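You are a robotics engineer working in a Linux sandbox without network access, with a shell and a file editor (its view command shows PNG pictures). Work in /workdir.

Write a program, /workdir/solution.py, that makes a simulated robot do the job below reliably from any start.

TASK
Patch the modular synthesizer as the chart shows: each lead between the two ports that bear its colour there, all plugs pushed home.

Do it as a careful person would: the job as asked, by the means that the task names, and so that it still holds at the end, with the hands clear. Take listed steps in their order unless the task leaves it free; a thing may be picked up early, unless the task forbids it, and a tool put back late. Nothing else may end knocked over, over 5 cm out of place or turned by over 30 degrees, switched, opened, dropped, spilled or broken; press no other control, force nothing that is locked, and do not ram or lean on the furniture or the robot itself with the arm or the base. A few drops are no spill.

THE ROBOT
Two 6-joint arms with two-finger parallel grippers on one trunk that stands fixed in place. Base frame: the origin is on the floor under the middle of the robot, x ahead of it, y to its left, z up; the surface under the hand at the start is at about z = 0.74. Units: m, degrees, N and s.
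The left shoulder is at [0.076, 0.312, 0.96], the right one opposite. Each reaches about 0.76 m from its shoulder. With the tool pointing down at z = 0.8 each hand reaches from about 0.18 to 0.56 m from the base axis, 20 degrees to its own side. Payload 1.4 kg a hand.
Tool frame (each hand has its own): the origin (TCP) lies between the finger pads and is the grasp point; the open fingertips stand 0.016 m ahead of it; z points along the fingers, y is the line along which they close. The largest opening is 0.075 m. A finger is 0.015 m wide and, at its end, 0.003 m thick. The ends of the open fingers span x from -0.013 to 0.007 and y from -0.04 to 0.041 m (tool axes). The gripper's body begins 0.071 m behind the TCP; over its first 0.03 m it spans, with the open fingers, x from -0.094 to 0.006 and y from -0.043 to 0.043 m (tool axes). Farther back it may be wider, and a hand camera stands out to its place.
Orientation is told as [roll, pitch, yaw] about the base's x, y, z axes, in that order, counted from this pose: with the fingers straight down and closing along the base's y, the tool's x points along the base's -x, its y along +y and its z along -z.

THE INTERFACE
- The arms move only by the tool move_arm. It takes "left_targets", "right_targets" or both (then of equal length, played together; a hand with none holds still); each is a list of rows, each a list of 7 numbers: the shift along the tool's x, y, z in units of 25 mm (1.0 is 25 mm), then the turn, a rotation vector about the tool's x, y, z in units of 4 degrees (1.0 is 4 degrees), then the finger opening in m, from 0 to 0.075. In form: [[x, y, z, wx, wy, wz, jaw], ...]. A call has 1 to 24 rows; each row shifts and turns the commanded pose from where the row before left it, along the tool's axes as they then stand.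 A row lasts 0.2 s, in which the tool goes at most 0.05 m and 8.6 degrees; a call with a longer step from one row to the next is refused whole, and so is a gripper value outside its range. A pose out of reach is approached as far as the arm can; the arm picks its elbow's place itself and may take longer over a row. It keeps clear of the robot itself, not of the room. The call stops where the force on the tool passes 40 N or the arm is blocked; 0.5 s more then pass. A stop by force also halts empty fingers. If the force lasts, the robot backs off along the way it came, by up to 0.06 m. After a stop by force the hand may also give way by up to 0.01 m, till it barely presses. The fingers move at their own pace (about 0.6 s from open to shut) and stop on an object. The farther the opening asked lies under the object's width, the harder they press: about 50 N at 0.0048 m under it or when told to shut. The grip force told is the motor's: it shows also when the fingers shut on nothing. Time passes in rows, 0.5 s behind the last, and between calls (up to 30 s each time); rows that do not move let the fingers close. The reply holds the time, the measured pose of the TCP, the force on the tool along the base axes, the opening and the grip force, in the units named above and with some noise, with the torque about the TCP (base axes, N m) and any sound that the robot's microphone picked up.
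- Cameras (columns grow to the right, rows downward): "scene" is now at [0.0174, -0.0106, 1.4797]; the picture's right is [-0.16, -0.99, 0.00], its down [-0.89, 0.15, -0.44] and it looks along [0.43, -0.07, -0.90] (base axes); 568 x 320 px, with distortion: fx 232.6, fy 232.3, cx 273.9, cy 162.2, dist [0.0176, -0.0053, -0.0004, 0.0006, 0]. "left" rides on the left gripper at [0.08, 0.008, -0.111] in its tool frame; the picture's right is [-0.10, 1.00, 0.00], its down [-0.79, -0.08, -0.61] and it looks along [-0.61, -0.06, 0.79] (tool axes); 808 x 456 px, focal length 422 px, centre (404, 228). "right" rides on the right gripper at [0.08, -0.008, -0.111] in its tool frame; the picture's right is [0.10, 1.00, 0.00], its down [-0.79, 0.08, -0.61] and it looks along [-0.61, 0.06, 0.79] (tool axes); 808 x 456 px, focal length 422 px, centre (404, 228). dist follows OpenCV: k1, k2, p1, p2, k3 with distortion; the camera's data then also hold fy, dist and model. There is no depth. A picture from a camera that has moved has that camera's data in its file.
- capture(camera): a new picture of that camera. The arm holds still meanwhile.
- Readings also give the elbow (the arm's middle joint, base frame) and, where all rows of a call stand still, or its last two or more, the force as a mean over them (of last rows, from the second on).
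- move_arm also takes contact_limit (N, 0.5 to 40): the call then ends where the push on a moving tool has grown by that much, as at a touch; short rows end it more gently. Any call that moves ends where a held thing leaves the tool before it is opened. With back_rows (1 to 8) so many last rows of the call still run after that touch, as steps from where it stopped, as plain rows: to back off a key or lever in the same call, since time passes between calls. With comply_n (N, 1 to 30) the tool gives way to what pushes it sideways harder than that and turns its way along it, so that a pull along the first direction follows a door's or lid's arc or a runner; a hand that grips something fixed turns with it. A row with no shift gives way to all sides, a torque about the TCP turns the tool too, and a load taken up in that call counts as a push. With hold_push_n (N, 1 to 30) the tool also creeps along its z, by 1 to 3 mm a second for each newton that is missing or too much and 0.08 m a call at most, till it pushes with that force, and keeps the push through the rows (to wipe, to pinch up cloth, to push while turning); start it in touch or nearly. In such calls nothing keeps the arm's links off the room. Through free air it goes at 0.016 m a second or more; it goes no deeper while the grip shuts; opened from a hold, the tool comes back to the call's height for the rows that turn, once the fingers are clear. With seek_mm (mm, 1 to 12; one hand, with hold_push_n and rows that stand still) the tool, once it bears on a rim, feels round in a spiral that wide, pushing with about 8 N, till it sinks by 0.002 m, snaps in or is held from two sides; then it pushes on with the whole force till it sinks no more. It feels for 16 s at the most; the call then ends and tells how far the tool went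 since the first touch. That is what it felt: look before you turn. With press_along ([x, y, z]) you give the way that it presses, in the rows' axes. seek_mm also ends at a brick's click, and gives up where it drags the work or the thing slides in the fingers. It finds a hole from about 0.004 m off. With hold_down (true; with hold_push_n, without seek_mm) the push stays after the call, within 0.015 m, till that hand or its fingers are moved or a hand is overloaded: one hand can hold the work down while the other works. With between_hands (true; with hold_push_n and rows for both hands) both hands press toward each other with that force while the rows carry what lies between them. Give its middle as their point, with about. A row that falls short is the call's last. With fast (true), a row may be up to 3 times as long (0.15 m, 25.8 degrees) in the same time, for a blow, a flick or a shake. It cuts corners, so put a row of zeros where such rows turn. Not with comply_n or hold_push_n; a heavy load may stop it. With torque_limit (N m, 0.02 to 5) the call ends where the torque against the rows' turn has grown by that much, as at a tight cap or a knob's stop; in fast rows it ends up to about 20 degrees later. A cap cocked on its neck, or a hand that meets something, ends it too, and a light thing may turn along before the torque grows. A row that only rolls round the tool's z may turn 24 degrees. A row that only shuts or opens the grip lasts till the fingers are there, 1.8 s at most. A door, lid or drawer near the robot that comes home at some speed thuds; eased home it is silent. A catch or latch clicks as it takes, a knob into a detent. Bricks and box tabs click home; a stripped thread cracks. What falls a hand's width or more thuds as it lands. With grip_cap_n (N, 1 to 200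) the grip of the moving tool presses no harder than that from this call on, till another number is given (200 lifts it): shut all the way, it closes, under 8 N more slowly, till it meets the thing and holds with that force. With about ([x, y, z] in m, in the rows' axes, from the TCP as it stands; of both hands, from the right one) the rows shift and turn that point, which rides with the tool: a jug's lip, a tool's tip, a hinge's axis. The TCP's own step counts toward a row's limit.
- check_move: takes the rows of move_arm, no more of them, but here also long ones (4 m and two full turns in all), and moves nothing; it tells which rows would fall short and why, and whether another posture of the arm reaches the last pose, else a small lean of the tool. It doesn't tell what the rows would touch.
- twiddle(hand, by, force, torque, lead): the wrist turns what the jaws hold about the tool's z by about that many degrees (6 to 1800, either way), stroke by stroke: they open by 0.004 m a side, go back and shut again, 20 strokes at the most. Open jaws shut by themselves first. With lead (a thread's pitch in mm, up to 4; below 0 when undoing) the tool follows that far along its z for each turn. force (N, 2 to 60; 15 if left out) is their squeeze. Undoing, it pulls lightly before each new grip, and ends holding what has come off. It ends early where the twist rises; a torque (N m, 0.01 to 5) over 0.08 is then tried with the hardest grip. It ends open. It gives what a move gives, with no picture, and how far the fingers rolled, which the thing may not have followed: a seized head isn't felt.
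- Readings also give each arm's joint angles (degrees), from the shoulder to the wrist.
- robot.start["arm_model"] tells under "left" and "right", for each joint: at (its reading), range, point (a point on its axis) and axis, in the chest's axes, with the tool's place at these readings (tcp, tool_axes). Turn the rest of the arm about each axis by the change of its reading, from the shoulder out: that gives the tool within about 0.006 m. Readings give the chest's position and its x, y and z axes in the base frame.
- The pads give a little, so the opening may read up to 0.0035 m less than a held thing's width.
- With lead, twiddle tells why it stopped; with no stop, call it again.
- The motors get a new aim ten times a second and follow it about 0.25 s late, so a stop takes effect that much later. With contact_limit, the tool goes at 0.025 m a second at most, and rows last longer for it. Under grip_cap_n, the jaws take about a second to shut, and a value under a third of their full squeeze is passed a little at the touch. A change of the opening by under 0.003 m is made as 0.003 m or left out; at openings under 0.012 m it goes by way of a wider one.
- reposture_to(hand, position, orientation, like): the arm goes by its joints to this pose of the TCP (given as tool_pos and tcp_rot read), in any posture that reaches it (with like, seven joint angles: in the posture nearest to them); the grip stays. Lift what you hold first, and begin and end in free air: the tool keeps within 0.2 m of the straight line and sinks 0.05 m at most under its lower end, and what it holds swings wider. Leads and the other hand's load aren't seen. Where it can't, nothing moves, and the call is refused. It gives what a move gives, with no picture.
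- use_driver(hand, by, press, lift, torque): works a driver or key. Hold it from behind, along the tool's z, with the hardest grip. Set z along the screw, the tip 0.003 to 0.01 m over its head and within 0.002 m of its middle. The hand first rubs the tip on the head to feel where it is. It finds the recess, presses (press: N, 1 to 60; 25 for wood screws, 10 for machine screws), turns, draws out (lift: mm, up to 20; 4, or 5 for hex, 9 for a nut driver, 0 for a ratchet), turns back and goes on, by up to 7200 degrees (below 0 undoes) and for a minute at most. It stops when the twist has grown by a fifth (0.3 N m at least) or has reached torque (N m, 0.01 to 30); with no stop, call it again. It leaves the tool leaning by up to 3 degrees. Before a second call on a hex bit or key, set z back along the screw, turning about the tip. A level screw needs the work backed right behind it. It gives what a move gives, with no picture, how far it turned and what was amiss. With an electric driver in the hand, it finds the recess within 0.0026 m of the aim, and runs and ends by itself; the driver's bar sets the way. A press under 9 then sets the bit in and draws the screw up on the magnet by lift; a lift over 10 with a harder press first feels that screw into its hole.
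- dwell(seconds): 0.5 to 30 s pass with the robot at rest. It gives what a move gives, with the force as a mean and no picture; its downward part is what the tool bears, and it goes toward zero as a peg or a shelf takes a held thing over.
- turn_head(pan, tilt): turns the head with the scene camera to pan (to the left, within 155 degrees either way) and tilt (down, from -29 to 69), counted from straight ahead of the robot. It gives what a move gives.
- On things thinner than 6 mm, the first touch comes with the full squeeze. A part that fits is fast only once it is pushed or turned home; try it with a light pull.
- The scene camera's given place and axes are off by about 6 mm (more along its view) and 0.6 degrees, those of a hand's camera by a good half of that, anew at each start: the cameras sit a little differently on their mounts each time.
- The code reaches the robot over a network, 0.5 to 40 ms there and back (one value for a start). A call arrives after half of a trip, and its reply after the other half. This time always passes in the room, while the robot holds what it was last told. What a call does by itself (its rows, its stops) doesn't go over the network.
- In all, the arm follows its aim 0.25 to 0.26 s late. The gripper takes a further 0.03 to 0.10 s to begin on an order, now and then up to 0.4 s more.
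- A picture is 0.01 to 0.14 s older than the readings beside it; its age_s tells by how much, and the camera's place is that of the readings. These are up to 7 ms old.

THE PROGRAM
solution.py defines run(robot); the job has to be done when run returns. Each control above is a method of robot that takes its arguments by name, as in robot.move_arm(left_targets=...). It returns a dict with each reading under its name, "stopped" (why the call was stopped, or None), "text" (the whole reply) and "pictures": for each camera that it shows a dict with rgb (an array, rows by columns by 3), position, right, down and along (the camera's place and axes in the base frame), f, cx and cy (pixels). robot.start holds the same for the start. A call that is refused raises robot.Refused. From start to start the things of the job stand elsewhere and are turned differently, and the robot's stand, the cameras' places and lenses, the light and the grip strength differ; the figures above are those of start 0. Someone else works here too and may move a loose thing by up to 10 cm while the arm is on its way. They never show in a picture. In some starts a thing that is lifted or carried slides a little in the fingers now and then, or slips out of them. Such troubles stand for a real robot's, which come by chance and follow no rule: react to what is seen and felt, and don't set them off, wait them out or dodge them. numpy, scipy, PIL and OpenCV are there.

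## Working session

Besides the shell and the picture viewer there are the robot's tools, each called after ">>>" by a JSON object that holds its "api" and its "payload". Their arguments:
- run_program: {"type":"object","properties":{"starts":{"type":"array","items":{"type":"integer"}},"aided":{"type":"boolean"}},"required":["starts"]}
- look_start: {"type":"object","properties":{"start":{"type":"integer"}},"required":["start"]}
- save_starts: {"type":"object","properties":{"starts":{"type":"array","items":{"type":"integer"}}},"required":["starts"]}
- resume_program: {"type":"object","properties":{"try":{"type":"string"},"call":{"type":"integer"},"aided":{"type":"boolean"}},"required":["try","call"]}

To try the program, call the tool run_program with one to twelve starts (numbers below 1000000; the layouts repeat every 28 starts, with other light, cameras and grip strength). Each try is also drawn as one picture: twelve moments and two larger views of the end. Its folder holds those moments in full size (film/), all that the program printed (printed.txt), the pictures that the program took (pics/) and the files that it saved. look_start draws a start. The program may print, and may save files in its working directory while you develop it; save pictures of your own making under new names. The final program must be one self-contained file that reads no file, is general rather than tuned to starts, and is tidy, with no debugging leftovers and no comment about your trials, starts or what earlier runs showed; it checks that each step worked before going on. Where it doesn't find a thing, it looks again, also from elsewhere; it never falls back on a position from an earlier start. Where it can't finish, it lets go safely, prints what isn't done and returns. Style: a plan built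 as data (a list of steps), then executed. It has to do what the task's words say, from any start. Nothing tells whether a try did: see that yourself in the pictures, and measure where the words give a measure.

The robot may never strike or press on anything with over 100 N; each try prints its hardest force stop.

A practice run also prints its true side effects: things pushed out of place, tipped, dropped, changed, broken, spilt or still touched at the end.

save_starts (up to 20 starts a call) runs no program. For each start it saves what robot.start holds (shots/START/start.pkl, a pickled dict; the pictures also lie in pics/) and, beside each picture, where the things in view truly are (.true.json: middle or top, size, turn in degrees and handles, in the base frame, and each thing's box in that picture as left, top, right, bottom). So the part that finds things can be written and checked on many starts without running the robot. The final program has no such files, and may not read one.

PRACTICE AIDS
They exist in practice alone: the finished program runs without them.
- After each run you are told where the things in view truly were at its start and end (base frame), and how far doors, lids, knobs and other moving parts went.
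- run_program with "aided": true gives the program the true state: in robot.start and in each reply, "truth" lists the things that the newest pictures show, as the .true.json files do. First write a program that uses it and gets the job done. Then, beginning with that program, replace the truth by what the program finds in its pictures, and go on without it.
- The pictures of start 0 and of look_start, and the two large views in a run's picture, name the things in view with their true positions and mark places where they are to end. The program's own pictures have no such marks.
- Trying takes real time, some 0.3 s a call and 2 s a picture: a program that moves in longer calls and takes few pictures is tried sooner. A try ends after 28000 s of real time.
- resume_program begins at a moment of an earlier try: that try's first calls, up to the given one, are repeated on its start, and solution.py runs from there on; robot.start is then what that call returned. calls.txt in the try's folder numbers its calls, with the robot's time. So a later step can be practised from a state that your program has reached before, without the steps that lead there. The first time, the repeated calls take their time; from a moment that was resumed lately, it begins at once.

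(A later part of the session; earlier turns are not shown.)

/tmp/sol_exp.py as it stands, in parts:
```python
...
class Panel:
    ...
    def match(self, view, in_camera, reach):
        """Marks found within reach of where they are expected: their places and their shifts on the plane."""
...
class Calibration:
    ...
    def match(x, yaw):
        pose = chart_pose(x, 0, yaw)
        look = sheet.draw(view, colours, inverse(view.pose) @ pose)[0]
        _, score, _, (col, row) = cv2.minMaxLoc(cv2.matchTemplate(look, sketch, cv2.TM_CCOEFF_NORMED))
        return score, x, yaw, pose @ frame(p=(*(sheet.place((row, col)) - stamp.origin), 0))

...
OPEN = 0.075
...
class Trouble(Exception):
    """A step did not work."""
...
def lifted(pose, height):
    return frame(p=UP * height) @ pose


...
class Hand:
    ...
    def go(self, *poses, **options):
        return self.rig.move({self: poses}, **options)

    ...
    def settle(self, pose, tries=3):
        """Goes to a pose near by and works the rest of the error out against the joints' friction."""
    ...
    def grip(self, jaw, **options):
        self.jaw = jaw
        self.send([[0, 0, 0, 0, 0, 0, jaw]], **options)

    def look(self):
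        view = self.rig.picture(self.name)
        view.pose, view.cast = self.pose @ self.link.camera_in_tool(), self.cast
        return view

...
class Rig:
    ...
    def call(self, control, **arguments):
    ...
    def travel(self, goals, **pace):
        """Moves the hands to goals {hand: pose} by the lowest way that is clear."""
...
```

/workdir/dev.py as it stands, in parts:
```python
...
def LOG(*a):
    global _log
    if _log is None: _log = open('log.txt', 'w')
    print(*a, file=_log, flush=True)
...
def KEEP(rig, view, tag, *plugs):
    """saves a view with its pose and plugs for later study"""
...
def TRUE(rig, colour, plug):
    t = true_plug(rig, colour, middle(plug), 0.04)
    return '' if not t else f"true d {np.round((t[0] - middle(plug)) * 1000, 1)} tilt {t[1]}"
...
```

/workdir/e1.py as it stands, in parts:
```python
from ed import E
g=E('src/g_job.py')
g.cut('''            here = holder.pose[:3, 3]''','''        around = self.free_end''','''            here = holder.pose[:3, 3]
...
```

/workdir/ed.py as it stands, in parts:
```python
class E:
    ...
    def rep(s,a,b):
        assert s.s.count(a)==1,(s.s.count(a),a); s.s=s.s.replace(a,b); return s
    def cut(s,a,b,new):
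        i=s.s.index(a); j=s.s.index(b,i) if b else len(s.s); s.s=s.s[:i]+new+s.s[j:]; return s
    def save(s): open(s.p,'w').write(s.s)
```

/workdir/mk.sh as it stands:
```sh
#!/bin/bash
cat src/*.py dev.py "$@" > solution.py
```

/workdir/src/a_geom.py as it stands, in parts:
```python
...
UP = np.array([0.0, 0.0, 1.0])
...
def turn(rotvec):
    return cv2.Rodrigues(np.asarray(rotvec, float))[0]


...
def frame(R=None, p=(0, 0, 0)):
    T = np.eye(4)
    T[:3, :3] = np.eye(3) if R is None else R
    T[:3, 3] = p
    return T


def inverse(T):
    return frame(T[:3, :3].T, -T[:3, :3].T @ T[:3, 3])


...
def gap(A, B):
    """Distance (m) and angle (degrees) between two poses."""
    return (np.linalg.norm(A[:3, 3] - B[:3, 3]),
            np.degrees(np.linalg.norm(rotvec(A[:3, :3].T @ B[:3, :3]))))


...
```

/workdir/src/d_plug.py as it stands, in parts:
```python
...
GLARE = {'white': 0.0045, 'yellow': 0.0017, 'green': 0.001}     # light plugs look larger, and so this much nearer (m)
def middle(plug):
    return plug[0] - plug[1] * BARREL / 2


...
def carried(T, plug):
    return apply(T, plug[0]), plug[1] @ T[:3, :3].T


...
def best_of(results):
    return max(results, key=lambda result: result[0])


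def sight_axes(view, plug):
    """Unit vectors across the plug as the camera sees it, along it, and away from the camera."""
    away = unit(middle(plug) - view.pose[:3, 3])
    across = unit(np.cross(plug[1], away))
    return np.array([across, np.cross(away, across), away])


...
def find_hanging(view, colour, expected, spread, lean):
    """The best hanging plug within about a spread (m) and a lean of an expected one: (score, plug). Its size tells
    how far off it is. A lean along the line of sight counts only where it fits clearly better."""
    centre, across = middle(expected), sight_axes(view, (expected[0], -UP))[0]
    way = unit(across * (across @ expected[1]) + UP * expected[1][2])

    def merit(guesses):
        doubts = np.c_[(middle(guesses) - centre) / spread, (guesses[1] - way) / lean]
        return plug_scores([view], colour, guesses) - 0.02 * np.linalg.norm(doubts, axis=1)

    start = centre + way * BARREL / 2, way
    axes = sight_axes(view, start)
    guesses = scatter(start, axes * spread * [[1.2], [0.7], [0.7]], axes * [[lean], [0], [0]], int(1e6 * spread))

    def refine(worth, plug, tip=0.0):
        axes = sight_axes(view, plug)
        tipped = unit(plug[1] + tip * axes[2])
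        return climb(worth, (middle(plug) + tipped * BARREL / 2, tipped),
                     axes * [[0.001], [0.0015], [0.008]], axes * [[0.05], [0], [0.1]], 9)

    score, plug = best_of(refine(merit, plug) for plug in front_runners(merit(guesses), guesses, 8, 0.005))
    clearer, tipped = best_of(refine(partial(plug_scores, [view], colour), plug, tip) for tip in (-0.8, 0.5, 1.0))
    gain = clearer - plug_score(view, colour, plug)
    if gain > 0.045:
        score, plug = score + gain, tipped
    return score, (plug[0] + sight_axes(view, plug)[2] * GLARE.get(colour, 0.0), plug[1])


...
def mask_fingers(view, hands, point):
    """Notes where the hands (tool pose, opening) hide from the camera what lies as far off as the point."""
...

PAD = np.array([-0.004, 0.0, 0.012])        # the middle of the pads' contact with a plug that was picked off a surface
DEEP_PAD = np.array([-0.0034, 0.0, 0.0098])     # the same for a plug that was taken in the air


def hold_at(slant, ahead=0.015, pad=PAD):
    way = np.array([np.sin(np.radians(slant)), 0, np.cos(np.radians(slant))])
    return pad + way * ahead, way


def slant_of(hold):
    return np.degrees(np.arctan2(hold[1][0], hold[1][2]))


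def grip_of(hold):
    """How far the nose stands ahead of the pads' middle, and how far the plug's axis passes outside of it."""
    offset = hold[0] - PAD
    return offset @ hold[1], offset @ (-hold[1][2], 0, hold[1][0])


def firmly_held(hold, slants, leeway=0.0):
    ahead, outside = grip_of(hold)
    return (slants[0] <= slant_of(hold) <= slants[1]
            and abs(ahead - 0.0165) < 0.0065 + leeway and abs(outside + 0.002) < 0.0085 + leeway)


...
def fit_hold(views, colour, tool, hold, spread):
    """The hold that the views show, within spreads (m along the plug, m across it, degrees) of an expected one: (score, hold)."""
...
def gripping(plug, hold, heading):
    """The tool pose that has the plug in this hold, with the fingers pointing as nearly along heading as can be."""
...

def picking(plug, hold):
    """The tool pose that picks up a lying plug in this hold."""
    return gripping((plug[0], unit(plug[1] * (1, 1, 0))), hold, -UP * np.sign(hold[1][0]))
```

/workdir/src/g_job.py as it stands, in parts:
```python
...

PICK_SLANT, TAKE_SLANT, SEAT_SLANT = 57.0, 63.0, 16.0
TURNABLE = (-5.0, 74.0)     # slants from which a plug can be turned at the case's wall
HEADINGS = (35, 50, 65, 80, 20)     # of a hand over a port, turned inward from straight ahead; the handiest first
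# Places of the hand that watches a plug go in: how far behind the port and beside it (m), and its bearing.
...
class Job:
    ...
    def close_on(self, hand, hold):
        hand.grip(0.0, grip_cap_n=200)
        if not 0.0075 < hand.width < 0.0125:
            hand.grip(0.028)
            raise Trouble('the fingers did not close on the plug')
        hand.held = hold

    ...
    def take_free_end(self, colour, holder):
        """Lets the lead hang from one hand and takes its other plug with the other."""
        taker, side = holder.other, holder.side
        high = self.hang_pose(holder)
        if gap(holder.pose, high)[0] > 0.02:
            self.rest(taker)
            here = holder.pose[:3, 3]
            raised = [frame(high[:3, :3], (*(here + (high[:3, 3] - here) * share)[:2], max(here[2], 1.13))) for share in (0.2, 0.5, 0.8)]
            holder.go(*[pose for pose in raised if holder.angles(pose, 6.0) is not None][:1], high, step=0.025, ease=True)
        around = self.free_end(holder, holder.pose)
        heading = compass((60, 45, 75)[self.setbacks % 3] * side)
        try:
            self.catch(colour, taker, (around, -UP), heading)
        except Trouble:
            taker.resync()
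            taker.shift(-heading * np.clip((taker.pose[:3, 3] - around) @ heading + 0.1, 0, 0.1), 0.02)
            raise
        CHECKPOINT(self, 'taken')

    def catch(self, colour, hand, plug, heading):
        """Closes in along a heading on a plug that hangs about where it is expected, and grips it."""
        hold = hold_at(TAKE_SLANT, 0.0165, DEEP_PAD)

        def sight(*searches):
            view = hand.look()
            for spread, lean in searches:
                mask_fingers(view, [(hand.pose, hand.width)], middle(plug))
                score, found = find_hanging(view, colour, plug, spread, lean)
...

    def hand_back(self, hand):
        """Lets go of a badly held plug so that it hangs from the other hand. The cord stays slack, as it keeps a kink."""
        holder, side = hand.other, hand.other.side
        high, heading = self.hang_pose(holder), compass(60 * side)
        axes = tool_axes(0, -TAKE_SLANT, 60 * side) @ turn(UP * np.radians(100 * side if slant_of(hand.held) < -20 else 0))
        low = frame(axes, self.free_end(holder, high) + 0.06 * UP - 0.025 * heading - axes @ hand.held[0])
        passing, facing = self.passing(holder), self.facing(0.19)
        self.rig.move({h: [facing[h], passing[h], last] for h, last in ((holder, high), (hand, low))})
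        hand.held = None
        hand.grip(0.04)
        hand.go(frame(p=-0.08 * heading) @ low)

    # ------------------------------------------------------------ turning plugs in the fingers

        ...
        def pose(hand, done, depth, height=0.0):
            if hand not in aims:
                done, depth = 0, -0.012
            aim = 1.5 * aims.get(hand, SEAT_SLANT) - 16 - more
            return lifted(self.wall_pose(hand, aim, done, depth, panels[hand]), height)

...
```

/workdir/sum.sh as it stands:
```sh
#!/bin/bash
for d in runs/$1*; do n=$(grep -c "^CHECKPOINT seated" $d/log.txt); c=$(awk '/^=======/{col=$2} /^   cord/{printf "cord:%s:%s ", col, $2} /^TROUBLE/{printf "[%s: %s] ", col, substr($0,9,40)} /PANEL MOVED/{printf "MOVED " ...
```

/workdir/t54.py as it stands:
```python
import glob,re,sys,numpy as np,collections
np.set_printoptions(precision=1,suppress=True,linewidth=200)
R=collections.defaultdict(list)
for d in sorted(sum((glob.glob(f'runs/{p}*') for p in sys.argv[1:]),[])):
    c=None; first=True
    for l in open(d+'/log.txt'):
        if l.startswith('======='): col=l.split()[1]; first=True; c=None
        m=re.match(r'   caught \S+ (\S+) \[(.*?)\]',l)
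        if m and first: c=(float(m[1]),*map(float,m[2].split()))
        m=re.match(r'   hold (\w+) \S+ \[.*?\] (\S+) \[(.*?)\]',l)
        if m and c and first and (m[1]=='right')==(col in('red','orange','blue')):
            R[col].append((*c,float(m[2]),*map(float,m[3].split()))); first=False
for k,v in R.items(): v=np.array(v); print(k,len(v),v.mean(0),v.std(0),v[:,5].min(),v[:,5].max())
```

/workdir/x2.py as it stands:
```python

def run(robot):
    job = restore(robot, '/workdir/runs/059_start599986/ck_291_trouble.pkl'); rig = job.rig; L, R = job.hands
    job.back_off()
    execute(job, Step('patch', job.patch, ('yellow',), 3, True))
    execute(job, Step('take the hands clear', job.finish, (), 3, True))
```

View /workdir/view/a.png

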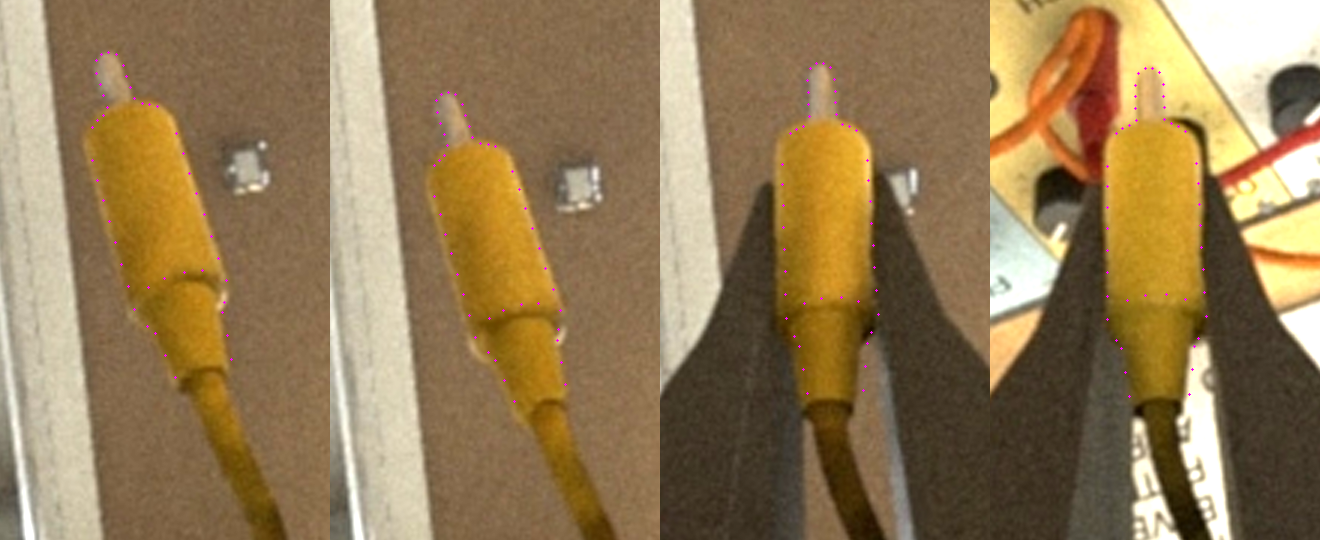

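```bash
cd /workdir && cp -r src src_060 && cat > e61.py <<'E'
from ed import E
E('src/d_plug.py').rep('''    if gain > 0.045:
        score, plug = score + gain, tipped
    return score, (plug[0] + sight_axes(view, plug)[2] * GLARE.get(colour, 0.0), plug[1])
''', '''    farther = GLARE.get(colour, 0.0)
    if gain > 0.045:
        score, plug = score + gain, tipped
        farther -= 0.008 * max(plug[1] @ sight_axes(view, plug)[2], 0)      # seen from behind, it seems too far off
    return score, (plug[0] + sight_axes(view, plug)[2] * farther, plug[1])
''').rep('''def picking(plug, hold):''', '''def catching(plug, heading, short=0.0):
    """The tool pose that takes a hanging plug, or stands short of it. The hand stays upright, so that the cord passes
    between the fingers; the pads right a plug that leans."""
    nose = plug[0] - GRIP_BEHIND * (plug[1] + UP) - short * heading
    return gripping((nose, -UP), caught_at(TAKE_SLANT), heading)


def picking(plug, hold):''').rep('''PAD = np.array([-0.004, 0.0, 0.012])        # the middle of the pads' contact with a plug that was picked off a surface
DEEP_PAD = np.array([-0.0034, 0.0, 0.0098])     # the same for a plug that was taken in the air
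''', '''PAD = np.array([-0.004, 0.0, 0.012])            # the middle of the pads' contact with a plug picked off a surface
DEEP_PAD = np.array([-0.0034, 0.0, 0.0098])     # the same for a plug taken in the air
GRIP_BEHIND = 0.0165                            # how far behind its nose a plug is best held
PICK_SLANT, TAKE_SLANT, SEAT_SLANT = 57.0, 63.0, 16.0
TURNABLE = (-5.0, 74.0)                         # slants from which a plug can be turned at the case's wall
''').rep('''def slant_of(hold):''', '''def caught_at(slant):
    return hold_at(slant, GRIP_BEHIND, DEEP_PAD)


def slant_of(hold):''').rep('abs(ahead - 0.0165) < 0.0065', 'abs(ahead - GRIP_BEHIND) < 0.0065').save()
E('src/g_job.py').rep('''PICK_SLANT, TAKE_SLANT, SEAT_SLANT = 57.0, 63.0, 16.0
TURNABLE = (-5.0, 74.0)     # slants from which a plug can be turned at the case's wall
''', '').rep('''            self.catch(colour, taker, (around, -UP), heading)
''', '''            self.catch(colour, taker, self.seek_hanging(colour, taker, around, heading), heading)
''').cut('''    def catch(self, colour, hand, plug, heading):''', '''    def hand_back(self, hand):''', '''    def sight_hanging(self, colour, hand, plug, searches, sides=(0.0,)):
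        """A hanging plug as a new picture shows it. It is sought so far to the sides (m) of the expected one, within
        each (spread, lean) of the searches in turn."""
        view, score, found = hand.look(), 0.0, plug
        for aside, (spread, lean) in itertools.product(sides, searches):
            if score < 0.52:
                expected = plug[0] + aside * view.pose[:3, 0], plug[1]
                mask_fingers(view, [(hand.pose, hand.width)], middle(expected))
                score, found = best_of([(score, found), find_hanging(view, colour, expected, spread, lean)])
                LOG('   hanging', round(score, 2), np.round((found[0] - plug[0]) * 1000, 1), np.round(found[1], 2), np.round((middle(carried(inverse(hand.pose), found)) - middle(caught_at(TAKE_SLANT))) * 1000, 1), TRUE(self.rig, colour, found))
        KEEP(self.rig, view, 'hang_' + colour, found)
        if score < 0.47:
            raise Trouble('the hanging plug is not to be seen')
        return found

    def seek_hanging(self, colour, hand, around, heading):
        """Comes up to a plug that hangs about a place, and gives it. One that is not there is sought from farther back."""
        def look_from(plug, short, height, *search):
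            self.rig.travel({hand: lifted(catching(plug, heading, short), height)})
            return self.sight_hanging(colour, hand, plug, *search)

        hand.jaw = OPEN
        with suppress(Trouble):
            plug = look_from((around, -UP), 0.09, 0.02, [(0.025, 0.15), (0.04, 0.4)])
            if np.linalg.norm(plug[0] - around) < 0.05:
                return plug
        plug = look_from((around + 0.03 * UP, -UP), 0.13, 0.05, [(0.03, 0.8)], (0.0, 0.05, -0.05, 0.1, -0.1))
        return look_from(plug, 0.09, 0.02, [(0.025, 0.3), (0.04, 0.6)])

    def catch(self, colour, hand, plug, heading):
        """Closes in on a hanging plug along a heading, and grips it."""
        hand.jaw = jaw = min(0.04 + 0.05 * np.linalg.norm(plug[1][:2]), OPEN)
        hand.go(catching(plug, heading, 0.045), step=0.015)
        first = plug = self.sight_hanging(colour, hand, plug, [(0.01, 0.15), (0.02, 0.3)])
        hand.go(catching(plug, heading, 0.003), step=0.015)
        for _ in range(8):
            before, plug = plug, self.sight_hanging(colour, hand, plug, [(0.008, 0.15)])
            grasp = catching(plug, heading)
            if np.linalg.norm(middle(plug) - middle(first)) > 0.035:
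                break
            if gap(grasp, hand.pose)[0] > 0.007:
                hand.go(grasp, step=0.015)
            elif np.linalg.norm(middle(plug) - middle(before)) < 0.007:
                hand.settle(grasp)
                self.close_on(hand, caught_at(slant_of(carried(inverse(hand.pose), plug))))
                view = hand.look()
                mask_fingers(view, [(hand.pose, hand.width)], middle(plug))
                hand.held = fit_hold([view], colour, hand.pose, hand.held, (0.005, 0.005, 8))[1]
                LOG('   caught', 0, round(slant_of(hand.held), 1), np.round(np.array(grip_of(hand.held)) * 1000, 1))
                KEEP(self.rig, view, 'caught_' + colour, carried(hand.pose, hand.held))
                if firmly_held(hand.held, TURNABLE, -0.002):
                    return
                hand.held = None
                hand.grip(jaw)
        raise Trouble('the hanging plug does not keep still')

''').rep('''        hand.go(frame(p=-0.08 * heading) @ low)
''', '''        hand.go(frame(p=-0.08 * heading) @ low)
        self.rig.call('dwell', seconds=6)       # till the lead has stopped swinging
''').save()
E
python3 e61.py; head -20 src/a_geom.py; grep -n "^#3[0-9][0-9] " runs/060_start599986/log.txt | cut -c1-110 | sed -n 18,34p; cat t56.py | head -30; python3 - <<'E'
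import glob,re,numpy as np
# first-sight offsets of hanging plugs
o=[]
for d in glob.glob('/workdir/runs/05[39]*'):
    new=False
    for l in open(d+'/log.txt'):
        if l.startswith('CHECKPOINT picked'): new=True
        m=re.match(r'   hanging (\S+) \[(.*?)\]',l)
        if m and new and float(m[1])>.5: o.append(np.linalg.norm(list(map(float,m[2].split())))); new=False
print(len(o),np.percentile(o,[50,75,90,95,99,100]))
E
```

```text
from collections import namedtuple
from functools import partial

import numpy as np
import cv2
from scipy.interpolate import interp1d
from scipy.optimize import least_squares
from scipy.spatial.transform import Rotation

cv2.setNumThreads(1)

HANDS = ('left', 'right')
UP = np.array([0.0, 0.0, 1.0])


# ---------------------------------------------------------------- geometry

def unit(v):
    return v / np.sqrt(np.einsum('...i,...i', v, v) + 1e-20)[..., None]

46:#317 move_arm t=405.1  L 3 [0.354, 0.0658, 0.9076] F[0.9, -0.4, 1.5] w0.0095/59.6 R 3 [0.3587, -0.131, 0.90
48:#318 dwell t=406.2 {'seconds': 0.5}  
49:#319 capture left 
50:#320 capture right 
57:#321 move_arm t=412.1  L 17 [0.3167, -0.1607, 0.9971] F[2.5, -3.2, 0.2] w0.0095/60.3 R 17 [0.3503, -0.1513,
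59:#322 move_arm t=413.0  L 1 [0.3166, -0.1609, 0.9976] F[-0.7, 1.2, -0.9] w0.0395/0.0  
60:#323 move_arm t=414.1  L 3 [0.2755, -0.0931, 0.9962] F[1.3, -2.9, -0.3] w0.0395/0.1  
63:#324 move_arm t=415.1  L 2 [0.2859, -0.1076, 0.9602] F[-1.0, 1.4, 0.0] w0.0745/0.1  
65:#325 dwell t=416.1 {'seconds': 0.5}  
66:#326 capture left 
69:#327 move_arm t=419.6  L 8 [0.3896, -0.0836, 0.9977] F[0.4, -0.2, 0.5] w0.0745/0.1  
71:#328 dwell t=420.6 {'seconds': 0.5}  
72:#329 capture left 
75:#330 move_arm t=422.4  L 2 [0.3732, -0.0561, 0.995] F[2.5, -3.2, 0.4] w0.0745/0.1  
78:#331 move_arm t=423.1 {'grip_cap_n': 200} L 1 [0.3732, -0.0561, 0.9949] F[1.2, -2.3, 0.8] w0.0745/0.0  
79:#332 move_arm t=423.8 {'grip_cap_n': 200} R 1 [0.3502, -0.1513, 1.2043] F[0.0, -0.2, -0.1] w0.0097/60.1  
80:#333 move_arm t=424.6  L 1 [0.3732, -0.056, 0.9948] F[1.9, -2.1, 0.4] w0.0745/0.0 R 1 [0.3498, -0.1514, 1.2
import glob,re,sys
for d in sorted(sum((glob.glob(f'runs/{p}*') for p in sys.argv[1:]),[])):
    n=0; last=[]; out=[]; col=""
    for l in open(d+'/log.txt'):
        if l.startswith('======='):
            if n>1 or (n and d[5:8] in('049','050','051','052')): print(d[5:],col,' '.join(out)[:420])
            col=l.split()[1]; n=0; out=[]
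        m=re.match(r'   hold (\w)\w+ \S+ \[.*?\] (\S+) \[(.*?)\]',l)
        if m: out.append(f"{m[1]}{float(m[2]):.0f}/{'/'.join(f'{float(x):.0f}' for x in m[3].split())}")
        if l.startswith('CHECKPOINT taken'): n+=1; out.append('TAKE')
        if l.startswith('CHECKPOINT wall'): out.append('W')
        if l.startswith('CHECKPOINT seated'): out.append('SEAT')
        if l.startswith('TROUBLE'): out.append('['+l[8:30].strip()+']')
111 [10.72986486 13.973365   16.35267562 17.39865916 20.3846492  21.04328872]
```

```bash
cd /workdir && python3 - <<'E'
from ed import E
E('src/a_geom.py').rep('from functools import partial\n','from contextlib import suppress\nfrom functools import partial\nfrom itertools import product\n').save()
E('src/g_job.py').rep('itertools.product','product').save()
E
./mk.sh x2.py && python3 -c "import solution" && echo ok
```

```text
ok
```

>>> {"api": "resume_program", "payload": {"try": "059_start599986", "call": 291}}

```text
start 599986: the program ran to its end; ended at 456 s after 73 calls; force stops 0; side effects: none; picture: runs/061_start599986/film.png
truly, at the start (base frame, m): red patch lead middle [0.383, 0.348, 0.751]; red plug middle [0.345, 0.258, 0.754], turned 19.0 degrees; red plug middle [0.382, 0.25, 0.754], turned 78.0 degrees; orange patch lead middle [0.455, 0.334, 0.751]; orange plug middle [0.416, 0.243, 0.754], turned 26.0 degrees; orange plug middle [0.453, 0.235, 0.754], turned 149.0 degrees; yellow patch lead middle [0.389, -0.452, 0.751]; yellow plug middle [0.382, -0.354, 0.754], turned 85.0 degrees; yellow plug middle [0.42, -0.358, 0.754], turned 136.0 degrees; green patch lead middle [0.458, -0.461, 0.751]; green plug middle [0.451, -0.362, 0.754], turned 157.0 degrees; green plug middle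 [0.489, -0.367, 0.754], turned 14.0 degrees; blue patch lead middle [0.314, 0.364, 0.751]; blue plug middle [0.275, 0.273, 0.754], turned 26.0 degrees; blue plug middle [0.312, 0.265, 0.754], turned 38.0 degrees; purple patch lead middle [0.25, -0.435, 0.751]
truly, at the end (base frame, m): red patch lead middle [0.431, 0.076, 0.814]; red plug middle [0.367, 0.083, 0.799], turned 147.0 degrees; red plug middle [0.397, 0.019, 0.799], turned 93.0 degrees; orange patch lead middle [0.408, 0.028, 0.814]; orange plug middle [0.402, 0.08, 0.799], turned 141.0 degrees; orange plug middle [0.359, -0.008, 0.799], turned 97.0 degrees; yellow patch lead middle [0.377, -0.043, 0.811]; yellow plug middle [0.392, -0.042, 0.799], turned 45.0 degrees; yellow plug middle [0.361, 0.022, 0.799], turned 115.0 degrees; green patch lead middle [0.458, -0.461, 0.751]; green plug middle [0.451, -0.362, 0.755], turned 146.0 degrees; green plug middle [0.489, -0.367, 0.755], turned 18.0 degrees; blue patch lead middle [0.314, 0.364, 0.751]; blue plug middle [0.275, 0.273, 0.754], turned 117.0 degrees; blue plug middle [0.312, 0.265, 0.755], turned 13.0 degrees; purple patch lead middle [0.25, -0.435, 0.751]
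```

```bash
cd /workdir && grep -v "settle\|arrived\|dwell\|panel \|travel\|     fit" runs/061*/log.txt | grep -v "^#" | cut -c1-150 | head -40; ./mk.sh x1.py
```

```text
======= yellow
   hanging 0.58 [29.1 35.  24.6] [ 0.22 -0.74 -0.64] [-29.4  44.3  56.9] 
   hanging 0.67 [32.2 30.1 -3.2] [ 0.19 -0.72 -0.67] [  2.7  44.3 125.4] 
   hanging 0.63 [ 0.7  3.2 -1.1] [ 0.16 -0.7  -0.7 ] [-22.5  -2.5  89.8] 
   hanging 0.64 [-1.3  0.9 -1.2] [ 0.19 -0.73 -0.66] [-20.   -2.3  41.9] 
   hanging 0.62 [ 4.2 -8.9  0.3] [ 0.16 -0.71 -0.68] [-3.1 -1.9 13.6] 
   hanging 0.63 [ 1.1 -2.1 -0.1] [ 0.19 -0.72 -0.67] [ 2.3 -2.3  4.4] 
   caught 0 15.2 [13.7 -1.3]
CHECKPOINT taken 316
   hold left True [ 0.3  0.  25.6] 14.3 [14.2 -0.7] tilt 1.6 
   hold right True [-1.8  0.2 26.6] 17.5 [14.6  2.3] tilt 4.8 
CHECKPOINT turned 321
CHECKPOINT over 322
   hold left True [ 0.2 -0.  25.5] 14.1 [14.1 -0.8] tilt 0.9 
   tip - port [ 3.6 -0.9 14.3] [ 0.01 -0.01 -1.  ] heading -35 ahead 0.04
   nose 12.3 [ 0.5 -0.2 -1.5]
   nose -0.7 True
CHECKPOINT seated 333
CHECKPOINT over 334
   hold right True [-2.1  0.  27.1] 18.4 [14.9  3. ] tilt 1.0 
   tip - port [ 5.   0.3 14.9] [-0.01 -0.01 -1.  ] heading 35 ahead 0.02
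   cord 145
CHECKPOINT over 348
   hold right True [-1.9 -0.  26.7] 19.4 [14.5  2.9] tilt 0.7 
   tip - port [ 0.  -1.7  8.5] [-0.01 -0.01 -1.  ] heading 35 ahead 0.02
   nose 5.9 [-0.6  0.9 -7.9]
   nose -2.6 True
CHECKPOINT seated 363
CHECKPOINT done 363
======= take the hands clear
CHECKPOINT done 364
```

>>> {"api": "run_program", "payload": {"starts": [599994,599995,599996,599997,599998,600002,600003,600006,600007,600008]}}

```text
start 599994: the program ran to its end; ended at 762 s after 582 calls; force stops 0; side effects: none; picture: runs/062_start599994/film.png
truly, at the start (base frame, m): red patch lead middle [0.356, 0.335, 0.751]; red plug middle [0.357, 0.236, 0.754], turned 43.0 degrees; red plug middle [0.394, 0.244, 0.754], turned 101.0 degrees; orange patch lead middle [0.427, 0.35, 0.751]; orange plug middle [0.427, 0.251, 0.754], turned 50.0 degrees; orange plug middle [0.464, 0.259, 0.754], turned 173.0 degrees; yellow patch lead middle [0.385, -0.432, 0.751]; yellow plug middle [0.372, -0.335, 0.754], turned 88.0 degrees; yellow plug middle [0.41, -0.337, 0.754], turned 139.0 degrees; green patch lead middle [0.454, -0.438, 0.751]; green plug middle [0.442, -0.34, 0.754], turned 160.0 degrees; green plug middle [0.48, -0.342, 0.754], turned 17.0 degrees; blue patch lead middle [0.286, 0.321, 0.751]; blue plug middle [0.286, 0.222, 0.754], turned 49.0 degrees; blue plug middle [0.323, 0.23, 0.754], turned 61.0 degrees; purple patch lead middle [0.245, -0.423, 0.751]
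truly, at the end (base frame, m): red patch lead middle [0.41, 0.062, 0.816]; red plug middle [0.356, 0.086, 0.799], turned 136.0 degrees; red plug middle [0.391, 0.025, 0.799], turned 96.0 degrees; orange patch lead middle [0.422, 0.033, 0.818]; orange plug middle [0.392, 0.086, 0.799], turned 131.0 degrees; orange plug middle [0.355, -0.005, 0.799], turned 81.0 degrees; yellow patch lead middle [0.412, -0.022, 0.821]; yellow plug middle [0.39, -0.036, 0.799], turned 45.0 degrees; yellow plug middle [0.355, 0.025, 0.799], turned 85.0 degrees; green patch lead middle [0.404, -0.034, 0.837]; green plug middle [0.39, -0.097, 0.799], turned 26.0 degrees; green plug middle [0.355, 0.056, 0.799], turned 85.0 degrees; blue patch lead middle [0.423, -0.106, 0.823]; blue plug middle [0.353, -0.127, 0.799], turned 112.0 degrees; blue plug middle [0.39, -0.067, 0.799], turned 146.0 degrees; purple patch lead middle [0.42, -0.089, 0.847]

start 599995: the program ran to its end; ended at 733 s after 571 calls; force stops 0; side effects: none; picture: runs/062_start599995/film.png
truly, at the start (base frame, m): red patch lead middle [0.383, 0.328, 0.751]; red plug middle [0.355, 0.234, 0.754], turned 25.0 degrees; red plug middle [0.392, 0.23, 0.754], turned 83.0 degrees; orange patch lead middle [0.456, 0.32, 0.751]; orange plug middle [0.426, 0.226, 0.754], turned 32.0 degrees; orange plug middle [0.464, 0.222, 0.754], turned 155.0 degrees; yellow patch lead middle [0.407, -0.427, 0.751]; yellow plug middle [0.377, -0.333, 0.754], turned 98.0 degrees; yellow plug middle [0.415, -0.329, 0.754], turned 150.0 degrees; green patch lead middle [0.477, -0.419, 0.751]; green plug middle [0.447, -0.325, 0.754], turned 171.0 degrees; green plug middle [0.485, -0.321, 0.754], turned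 28.0 degrees; blue patch lead middle [0.313, 0.336, 0.751]; blue plug middle [0.283, 0.241, 0.754], turned 32.0 degrees; blue plug middle [0.321, 0.237, 0.754], turned 44.0 degrees; purple patch lead middle [0.268, -0.443, 0.751]
truly, at the end (base frame, m): red patch lead middle [0.401, 0.065, 0.808]; red plug middle [0.35, 0.093, 0.799], turned 150.0 degrees; red plug middle [0.373, 0.026, 0.799], turned 94.0 degrees; orange patch lead middle [0.403, 0.026, 0.821]; orange plug middle [0.385, 0.086, 0.799], turned 146.0 degrees; orange plug middle [0.332, 0.003, 0.799], turned 95.0 degrees; yellow patch lead middle [0.391, -0.014, 0.824]; yellow plug middle [0.362, -0.033, 0.799], turned 26.0 degrees; yellow plug middle [0.338, 0.033, 0.799], turned 84.0 degrees; green patch lead middle [0.381, -0.031, 0.837]; green plug middle [0.35, -0.093, 0.799], turned 45.0 degrees; green plug middle [0.344, 0.063, 0.799], turned 84.0 degrees; blue patch lead middle [0.384, -0.103, 0.824]; blue plug middle [0.309, -0.117, 0.799], turned 113.0 degrees; blue plug middle [0.356, -0.063, 0.799], turned 145.0 degrees; purple patch lead middle [0.384, -0.086, 0.84]

start 599996: the program ran to its end; ended at 748 s after 583 calls; force stops 0; side effects: none; picture: runs/062_start599996/film.png
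truly, at the start (base frame, m): red patch lead middle [0.377, 0.319, 0.751]; red plug middle [0.355, 0.223, 0.754], turned 29.0 degrees; red plug middle [0.393, 0.222, 0.754], turned 88.0 degrees; orange patch lead middle [0.449, 0.317, 0.751]; orange plug middle [0.427, 0.221, 0.754], turned 36.0 degrees; orange plug middle [0.465, 0.22, 0.754], turned 159.0 degrees; yellow patch lead middle [0.387, -0.409, 0.751]; yellow plug middle [0.362, -0.314, 0.754], turned 95.0 degrees; yellow plug middle [0.4, -0.311, 0.754], turned 147.0 degrees; green patch lead middle [0.457, -0.405, 0.751]; green plug middle [0.432, -0.309, 0.754], turned 168.0 degrees; green plug middle [0.47, -0.307, 0.754], turned 25.0 degrees; blue patch lead middle [0.306, 0.322, 0.751]; blue plug middle [0.283, 0.226, 0.754], turned 36.0 degrees; blue plug middle [0.321, 0.225, 0.754], turned 48.0 degrees; purple patch lead middle [0.247, -0.417, 0.751]
truly, at the end (base frame, m): red patch lead middle [0.418, 0.058, 0.807]; red plug middle [0.371, 0.089, 0.799], turned 135.0 degrees; red plug middle [0.401, 0.025, 0.799], turned 96.0 degrees; orange patch lead middle [0.414, 0.033, 0.816]; orange plug middle [0.406, 0.086, 0.799], turned 131.0 degrees; orange plug middle [0.363, -0.003, 0.799], turned 83.0 degrees; yellow patch lead middle [0.419, -0.024, 0.823]; yellow plug middle [0.396, -0.036, 0.799], turned 45.0 degrees; yellow plug middle [0.366, 0.028, 0.799], turned 85.0 degrees; green patch lead middle [0.404, -0.036, 0.825]; green plug middle [0.392, -0.097, 0.799], turned 43.0 degrees; green plug middle [0.368, 0.058, 0.799], turned 84.0 degrees; blue patch lead middle [0.425, -0.107, 0.822]; blue plug middle [0.353, -0.124, 0.799], turned 110.0 degrees; blue plug middle [0.394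, -0.066, 0.799], turned 132.0 degrees; purple patch lead middle [0.424, -0.093, 0.835]

start 599997: the program ran to its end; ended at 759 s after 587 calls; force stops 0; side effects: none; picture: runs/062_start599997/film.png
truly, at the start (base frame, m): red patch lead middle [0.355, 0.31, 0.751]; red plug middle [0.352, 0.211, 0.754], turned 41.0 degrees; red plug middle [0.39, 0.217, 0.754], turned 99.0 degrees; orange patch lead middle [0.427, 0.321, 0.751]; orange plug middle [0.423, 0.223, 0.754], turned 48.0 degrees; orange plug middle [0.461, 0.229, 0.754], turned 171.0 degrees; yellow patch lead middle [0.375, -0.428, 0.751]; yellow plug middle [0.367, -0.33, 0.754], turned 85.0 degrees; yellow plug middle [0.405, -0.334, 0.754], turned 137.0 degrees; green patch lead middle [0.445, -0.436, 0.751]; green plug middle [0.437, -0.337, 0.754], turned 158.0 degrees; green plug middle [0.474, -0.341, 0.754], turned 15.0 degrees; blue patch lead middle [0.285, 0.299, 0.751]; blue plug middle [0.281, 0.2, 0.754], turned 47.0 degrees; blue plug middle [0.319, 0.206, 0.754], turned 59.0 degrees; purple patch lead middle [0.236, -0.412, 0.751]
truly, at the end (base frame, m): red patch lead middle [0.391, 0.052, 0.806]; red plug middle [0.34, 0.085, 0.799], turned 138.0 degrees; red plug middle [0.368, 0.02, 0.799], turned 87.0 degrees; orange patch lead middle [0.398, 0.025, 0.818]; orange plug middle [0.375, 0.08, 0.799], turned 130.0 degrees; orange plug middle [0.328, -0.006, 0.799], turned 97.0 degrees; yellow patch lead middle [0.388, -0.019, 0.823]; yellow plug middle [0.36, -0.041, 0.799], turned 34.0 degrees; yellow plug middle [0.332, 0.024, 0.799], turned 85.0 degrees; green patch lead middle [0.375, -0.035, 0.835]; green plug middle [0.352,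 -0.101, 0.799], turned 50.0 degrees; green plug middle [0.336, 0.055, 0.799], turned 88.0 degrees; blue patch lead middle [0.388, -0.1, 0.824]; blue plug middle [0.312, -0.127, 0.799], turned 128.0 degrees; blue plug middle [0.356, -0.071, 0.799], turned 137.0 degrees; purple patch lead middle [0.38, -0.1, 0.846]

start 599998: the program ran to its end; ended at 744 s after 597 calls; force stops 0; side effects: none; picture: runs/062_start599998/film.png
truly, at the start (base frame, m): red patch lead middle [0.334, 0.328, 0.751]; red plug middle [0.35, 0.231, 0.754], turned 51.0 degrees; red plug middle [0.386, 0.244, 0.754], turned 110.0 degrees; orange patch lead middle [0.402, 0.353, 0.751]; orange plug middle [0.418, 0.256, 0.754], turned 58.0 degrees; orange plug middle [0.453, 0.269, 0.754], turned -179.0 degrees; yellow patch lead middle [0.405, -0.416, 0.751]; yellow plug middle [0.379, -0.321, 0.754], turned 96.0 degrees; yellow plug middle [0.417, -0.319, 0.754], turned 148.0 degrees; green patch lead middle [0.475, -0.411, 0.751]; green plug middle [0.449, -0.316, 0.754], turned 169.0 degrees; green plug middle [0.487, -0.313, 0.754], turned 25.0 degrees; blue patch lead middle [0.267, 0.304, 0.751]; blue plug middle [0.282, 0.207, 0.754], turned 58.0 degrees; blue plug middle [0.318, 0.22, 0.754], turned 70.0 degrees; purple patch lead middle [0.266, -0.427, 0.751]
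truly, at the end (base frame, m): red patch lead middle [0.421, 0.051, 0.814]; red plug middle [0.366, 0.075, 0.799], turned 135.0 degrees; red plug middle [0.403, 0.015, 0.799], turned 95.0 degrees; orange patch lead middle [0.435, 0.022, 0.821]; orange plug middle [0.367, -0.016, 0.799], turned 106.0 degrees; orange plug middle [0.402, 0.076, 0.799], turned 143.0 degrees; yellow patch lead middle [0.425, -0.033, 0.823]; yellow plug middle [0.404, -0.046, 0.799], turned 45.0 degrees; yellow plug middle [0.367, 0.014, 0.799], turned 88.0 degrees; green patch lead middle [0.41, -0.045, 0.826]; green plug middle [0.405, -0.107, 0.799], turned 47.0 degrees; green plug middle [0.367, 0.045, 0.799], turned 86.0 degrees; blue patch lead middle [0.439, -0.113, 0.823]; blue plug middle [0.369, -0.138, 0.799], turned 114.0 degrees; blue plug middle [0.404, -0.077, 0.799], turned 144.0 degrees; purple patch lead middle [0.436, -0.099, 0.839]

start 600002: the program ran to its end; ended at 776 s after 595 calls; force stops 0; side effects: none; picture: runs/062_start600002/film.png
truly, at the start (base frame, m): red patch lead middle [0.371, 0.319, 0.751]; red plug middle [0.345, 0.224, 0.754], turned 27.0 degrees; red plug middle [0.382, 0.221, 0.754], turned 85.0 degrees; orange patch lead middle [0.443, 0.313, 0.751]; orange plug middle [0.416, 0.218, 0.754], turned 34.0 degrees; orange plug middle [0.454, 0.215, 0.754], turned 157.0 degrees; yellow patch lead middle [0.403, -0.438, 0.751]; yellow plug middle [0.386, -0.341, 0.754], turned 90.0 degrees; yellow plug middle [0.424, -0.342, 0.754], turned 142.0 degrees; green patch lead middle [0.473, -0.44, 0.751]; green plug middle [0.456, -0.343, 0.754], turned 163.0 degrees; green plug middle [0.494, -0.344, 0.754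], turned 20.0 degrees; blue patch lead middle [0.3, 0.325, 0.751]; blue plug middle [0.273, 0.23, 0.754], turned 33.0 degrees; blue plug middle [0.311, 0.227, 0.754], turned 45.0 degrees; purple patch lead middle [0.263, -0.435, 0.751]
truly, at the end (base frame, m): red patch lead middle [0.446, 0.079, 0.814]; red plug middle [0.387, 0.092, 0.799], turned 138.0 degrees; red plug middle [0.412, 0.026, 0.799], turned 97.0 degrees; orange patch lead middle [0.442, 0.032, 0.816]; orange plug middle [0.422, 0.086, 0.799], turned 147.0 degrees; orange plug middle [0.372, 0.002, 0.799], turned 99.0 degrees; yellow patch lead middle [0.433, -0.017, 0.824]; yellow plug middle [0.402, -0.034, 0.799], turned 33.0 degrees; yellow plug middle [0.377, 0.032, 0.799], turned 89.0 degrees; green patch lead middle [0.41, -0.033, 0.826]; green plug middle [0.392, -0.094, 0.799], turned 33.0 degrees; green plug middle [0.382, 0.062, 0.799], turned 84.0 degrees; blue patch lead middle [0.425, -0.106, 0.823]; blue plug middle [0.352, -0.118, 0.799], turned 115.0 degrees; blue plug middle [0.397, -0.064, 0.799], turned 141.0 degrees; purple patch lead middle [0.426, -0.089, 0.838]

start 600003: the program ran to its end; ended at 761 s after 589 calls; force stops 0; side effects: none; picture: runs/062_start600003/film.png
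truly, at the start (base frame, m): red patch lead middle [0.36, 0.307, 0.751]; red plug middle [0.358, 0.209, 0.754], turned 41.0 degrees; red plug middle [0.396, 0.215, 0.754], turned 99.0 degrees; orange patch lead middle [0.432, 0.32, 0.751]; orange plug middle [0.429, 0.221, 0.754], turned 48.0 degrees; orange plug middle [0.467, 0.227, 0.754], turned 171.0 degrees; yellow patch lead middle [0.382, -0.429, 0.751]; yellow plug middle [0.371, -0.332, 0.754], turned 87.0 degrees; yellow plug middle [0.409, -0.335, 0.754], turned 139.0 degrees; green patch lead middle [0.452, -0.436, 0.751]; green plug middle [0.441, -0.338, 0.754], turned 159.0 degrees; green plug middle [0.479, -0.341, 0.754], turned 16.0 degrees; blue patch lead middle [0.29, 0.296, 0.751]; blue plug middle [0.287, 0.197, 0.754], turned 47.0 degrees; blue plug middle [0.325, 0.203, 0.754], turned 59.0 degrees; purple patch lead middle [0.242, -0.418, 0.751]
truly, at the end (base frame, m): red patch lead middle [0.401, 0.057, 0.814]; red plug middle [0.348, 0.086, 0.799], turned 136.0 degrees; red plug middle [0.382, 0.024, 0.799], turned 95.0 degrees; orange patch lead middle [0.414, 0.03, 0.818]; orange plug middle [0.384, 0.085, 0.799], turned 128.0 degrees; orange plug middle [0.345, -0.006, 0.799], turned 92.0 degrees; yellow patch lead middle [0.4, -0.025, 0.824]; yellow plug middle [0.38, -0.037, 0.799], turned 46.0 degrees; yellow plug middle [0.346, 0.025, 0.799], turned 88.0 degrees; green patch lead middle [0.387, -0.037, 0.826]; green plug middle [0.378, -0.098, 0.799], turned 48.0 degrees; green plug middle [0.347, 0.055, 0.799], turned 86.0 degrees; blue patch lead middle [0.411, -0.1, 0.824]; blue plug middle [0.34, -0.128, 0.799], turned 132.0 degrees; blue plug middle [0.379, -0.068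, 0.799], turned 133.0 degrees; purple patch lead middle [0.41, -0.094, 0.838]

start 600006: the program ran to its end; ended at 739 s after 583 calls; force stops 0; side effects: none; picture: runs/062_start600006/film.png
truly, at the start (base frame, m): red patch lead middle [0.363, 0.323, 0.751]; red plug middle [0.358, 0.225, 0.754], turned 40.0 degrees; red plug middle [0.396, 0.23, 0.754], turned 98.0 degrees; orange patch lead middle [0.435, 0.334, 0.751]; orange plug middle [0.43, 0.235, 0.754], turned 47.0 degrees; orange plug middle [0.467, 0.24, 0.754], turned 170.0 degrees; yellow patch lead middle [0.408, -0.451, 0.751]; yellow plug middle [0.39, -0.355, 0.754], turned 92.0 degrees; yellow plug middle [0.428, -0.355, 0.754], turned 143.0 degrees; green patch lead middle [0.478, -0.452, 0.751]; green plug middle [0.46, -0.355, 0.754], turned 164.0 degrees; green plug middle [0.498, -0.355, 0.754], turned 21.0 degrees; blue patch lead middle [0.292, 0.313, 0.751]; blue plug middle [0.287, 0.215, 0.754], turned 46.0 degrees; blue plug middle [0.325, 0.22, 0.754], turned 58.0 degrees; purple patch lead middle [0.268, -0.451, 0.751]
truly, at the end (base frame, m): red patch lead middle [0.38, 0.079, 0.81]; red plug middle [0.324, 0.095, 0.799], turned 158.0 degrees; red plug middle [0.362, 0.035, 0.799], turned 98.0 degrees; orange patch lead middle [0.391, 0.046, 0.823]; orange plug middle [0.36, 0.096, 0.799], turned 136.0 degrees; orange plug middle [0.327, 0.004, 0.799], turned 96.0 degrees; yellow patch lead middle [0.385, -0.013, 0.823]; yellow plug middle [0.364, -0.026, 0.799], turned 33.0 degrees; yellow plug middle [0.326, 0.034, 0.799], turned 88.0 degrees; green patch lead middle [0.371, -0.026, 0.824]; green plug middle [0.367, -0.087, 0.799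], turned 54.0 degrees; green plug middle [0.325, 0.064, 0.799], turned 86.0 degrees; blue patch lead middle [0.401, -0.087, 0.822]; blue plug middle [0.332, -0.119, 0.799], turned 116.0 degrees; blue plug middle [0.366, -0.056, 0.799], turned 123.0 degrees; purple patch lead middle [0.399, -0.08, 0.834]

start 600007: the program ran to its end; ended at 752 s after 584 calls; force stops 0; side effects: none; picture: runs/062_start600007/film.png
truly, at the start (base frame, m): red patch lead middle [0.369, 0.322, 0.751]; red plug middle [0.344, 0.227, 0.754], turned 28.0 degrees; red plug middle [0.382, 0.225, 0.754], turned 86.0 degrees; orange patch lead middle [0.442, 0.318, 0.751]; orange plug middle [0.416, 0.222, 0.754], turned 34.0 degrees; orange plug middle [0.454, 0.22, 0.754], turned 158.0 degrees; yellow patch lead middle [0.401, -0.413, 0.751]; yellow plug middle [0.38, -0.317, 0.754], turned 93.0 degrees; yellow plug middle [0.418, -0.317, 0.754], turned 144.0 degrees; green patch lead middle [0.471, -0.413, 0.751]; green plug middle [0.45, -0.316, 0.754], turned 165.0 degrees; green plug middle [0.488, -0.315, 0.754], turned 22.0 degrees; blue patch lead middle [0.298, 0.327, 0.751]; blue plug middle [0.272, 0.232, 0.754], turned 34.0 degrees; blue plug middle [0.31, 0.23, 0.754], turned 46.0 degrees; purple patch lead middle [0.261, -0.416, 0.751]
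truly, at the end (base frame, m): red patch lead middle [0.416, 0.091, 0.816]; red plug middle [0.354, 0.093, 0.799], turned 144.0 degrees; red plug middle [0.391, 0.033, 0.799], turned 78.0 degrees; orange patch lead middle [0.422, 0.042, 0.818]; orange plug middle [0.39, 0.094, 0.799], turned 146.0 degrees; orange plug middle [0.356, 0.002, 0.799], turned 91.0 degrees; yellow patch lead middle [0.414, -0.015, 0.823]; yellow plug middle [0.393, -0.028, 0.799], turned 30.0 degrees; yellow plug middle [0.355, 0.032, 0.799], turned 85.0 degrees; green patch lead middle [0.4, -0.028, 0.826]; green plug middle [0.395, -0.089, 0.799], turned 46.0 degrees; green plug middle [0.355, 0.063, 0.799], turned 83.0 degrees; blue patch lead middle [0.43, -0.094, 0.823]; blue plug middle [0.359, -0.12, 0.799], turned 113.0 degrees; blue plug middle [0.394, -0.058, 0.799], turned 133.0 degrees; purple patch lead middle [0.426, -0.081, 0.834]

start 600008: the program ran to its end; ended at 848 s after 645 calls; force stops 0; side effects: none; picture: runs/062_start600008/film.png
truly, at the start (base frame, m): red patch lead middle [0.336, 0.326, 0.751]; red plug middle [0.346, 0.228, 0.754], turned 48.0 degrees; red plug middle [0.383, 0.24, 0.754], turned 107.0 degrees; orange patch lead middle [0.405, 0.348, 0.751]; orange plug middle [0.415, 0.25, 0.754], turned 55.0 degrees; orange plug middle [0.451, 0.261, 0.754], turned 178.0 degrees; yellow patch lead middle [0.403, -0.414, 0.751]; yellow plug middle [0.391, -0.316, 0.754], turned 87.0 degrees; yellow plug middle [0.429, -0.319, 0.754], turned 139.0 degrees; green patch lead middle [0.473, -0.419, 0.751]; green plug middle [0.461, -0.321, 0.754], turned 160.0 degrees; green plug middle [0.499, -0.324, 0.754], turned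 17.0 degrees; blue patch lead middle [0.267, 0.306, 0.751]; blue plug middle [0.277, 0.207, 0.754], turned 55.0 degrees; blue plug middle [0.314, 0.219, 0.754], turned 67.0 degrees; purple patch lead middle [0.263, -0.404, 0.751]
truly, at the end (base frame, m): red patch lead middle [0.428, 0.062, 0.806]; red plug middle [0.379, 0.094, 0.799], turned 136.0 degrees; red plug middle [0.41, 0.03, 0.799], turned 97.0 degrees; orange patch lead middle [0.439, 0.037, 0.818]; orange plug middle [0.415, 0.09, 0.799], turned 134.0 degrees; orange plug middle [0.372, 0.002, 0.799], turned 81.0 degrees; yellow patch lead middle [0.432, -0.013, 0.825]; yellow plug middle [0.405, -0.031, 0.799], turned 44.0 degrees; yellow plug middle [0.374, 0.033, 0.799], turned 93.0 degrees; green patch lead middle [0.411, -0.03, 0.827]; green plug middle [0.4, -0.092, 0.799], turned 34.0 degrees; green plug middle [0.377, 0.063, 0.799], turned 86.0 degrees; blue patch lead middle [0.432, -0.099, 0.824]; blue plug middle [0.361, -0.119, 0.799], turned 109.0 degrees; blue plug middle [0.402, -0.061, 0.799], turned 135.0 degrees; purple patch lead middle [0.432, -0.088, 0.837]
```

```bash
cd /workdir; ./sum.sh 062; python3 t56.py 062; python3 t54.py 062; python3 t42.py 062 | tail -12; grep -h standing runs/062*/log.txt | awk '{print $3}' | sort | uniq -c; grep -h "standing" runs/062*/log.txt | awk '$4>0.36 && $5>2' | head
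```

```text
062_start599994 seats=14 taken=7 wall=7 nose=0  faults {} 0  
062_start599995 seats=14 taken=7 wall=7 nose=0  faults {} 0  
062_start599996 seats=14 taken=7 wall=7 nose=7  faults {} 0  
062_start599997 seats=14 taken=7 wall=7 nose=3  faults {} 0  
062_start599998 seats=14 taken=7 wall=7 nose=0  faults {} 0  
062_start600002 seats=14 taken=7 wall=7 nose=0  faults {} 0  
062_start600003 seats=14 taken=7 wall=7 nose=0  faults {} 0  
062_start600006 seats=14 taken=7 wall=7 nose=4 reach [green: a move was stopped or fell short] reach reach reach reach  faults {} 0  
062_start600007 seats=14 taken=7 wall=7 nose=0  faults {} 0  
062_start600008 seats=15 taken=7 wall=7 nose=3 [white: the plug has slid in the fingers] pop  faults {} 0  
red 10 [63.5 15.8 -3.5 60.5 15.7 -4. ] [1.4 1.3 0.9 0.7 1.3 1. ] -5.4 -2.5
orange 10 [63.3 15.1 -2.4 60.9 15.1 -2.7] [1.4 0.8 1.  1.9 0.7 0.9] -4.1 -1.7
yellow 10 [63.9 15.3 -3.9 59.7 15.  -4.2] [1.1 0.8 0.9 1.5 0.9 0.8] -5.1 -2.3
green 10 [63.1 15.6 -4.  60.2 15.4 -4.3] [1.9 1.  0.8 1.1 1.  0.5] -4.9 -3.1
blue 10 [62.3 15.9 -4.9 63.5 15.8 -3.6] [0.8 1.1 1.7 1.7 1.  1.8] -7.2 -1.0
purple 10 [62.2 14.8 -3.5 63.2 15.  -3.7] [1.6 1.4 1.3 1.5 1.5 1.5] -6.3 -1.5
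white 10 [65.8 16.3 -6.  64.4 16.  -4.7] [1.7 1.2 1.2 1.3 1.3 1.4] -6.7 -2.0
142
0 12 3 first 1.0 any 1.0 lat 3.5
12 18 25 first 0.92 any 0.96 lat 4.3
18 22 58 first 0.98 any 1.0 lat 5.7
22 26 44 first 0.98 any 1.0 lat 7.2
26 30 7 first 0.86 any 1.0 lat 7.7
30 45 5 first 1.0 any 1.0 lat 9.4
062_start599996 orange left 15.0 1.8 cord 0 seek 0 stops 0 True [0.1, -4.3, -4.9, -5.3] [-4.0, 3.4, 24.5]
062_start599996 green left 21.2 -0.2 cord 0 seek 1 stops 0 True [5.2, 3.2, -1.1, -2.1, -6.6] [-5.5, 4.2, 23.7]
062_start599997 orange left 26.7 2.2 cord 0 seek 1 stops 0 True [5.5, 2.1, -2.0, -3.4] [-6.0, 5.1, 23.3]
062_start600006 blue left 14.5 1.1 cord 0 seek 0 stops 0 False [4.4, 3.4, 3.0, 3.0] [-2.9, 4.1, 8.6]
062_start600008 orange left 23.7 2.3 cord 0 seek 1 stops 0 True [4.0, 0.8, -3.6, -6.1] [-4.7, 3.4, 24.6]
     20 0)
     10 1)
     20 2)
     10 3)
     20 4)
     10 5)
     20 6)
     10 7)
     10 8)
     10 9)
```

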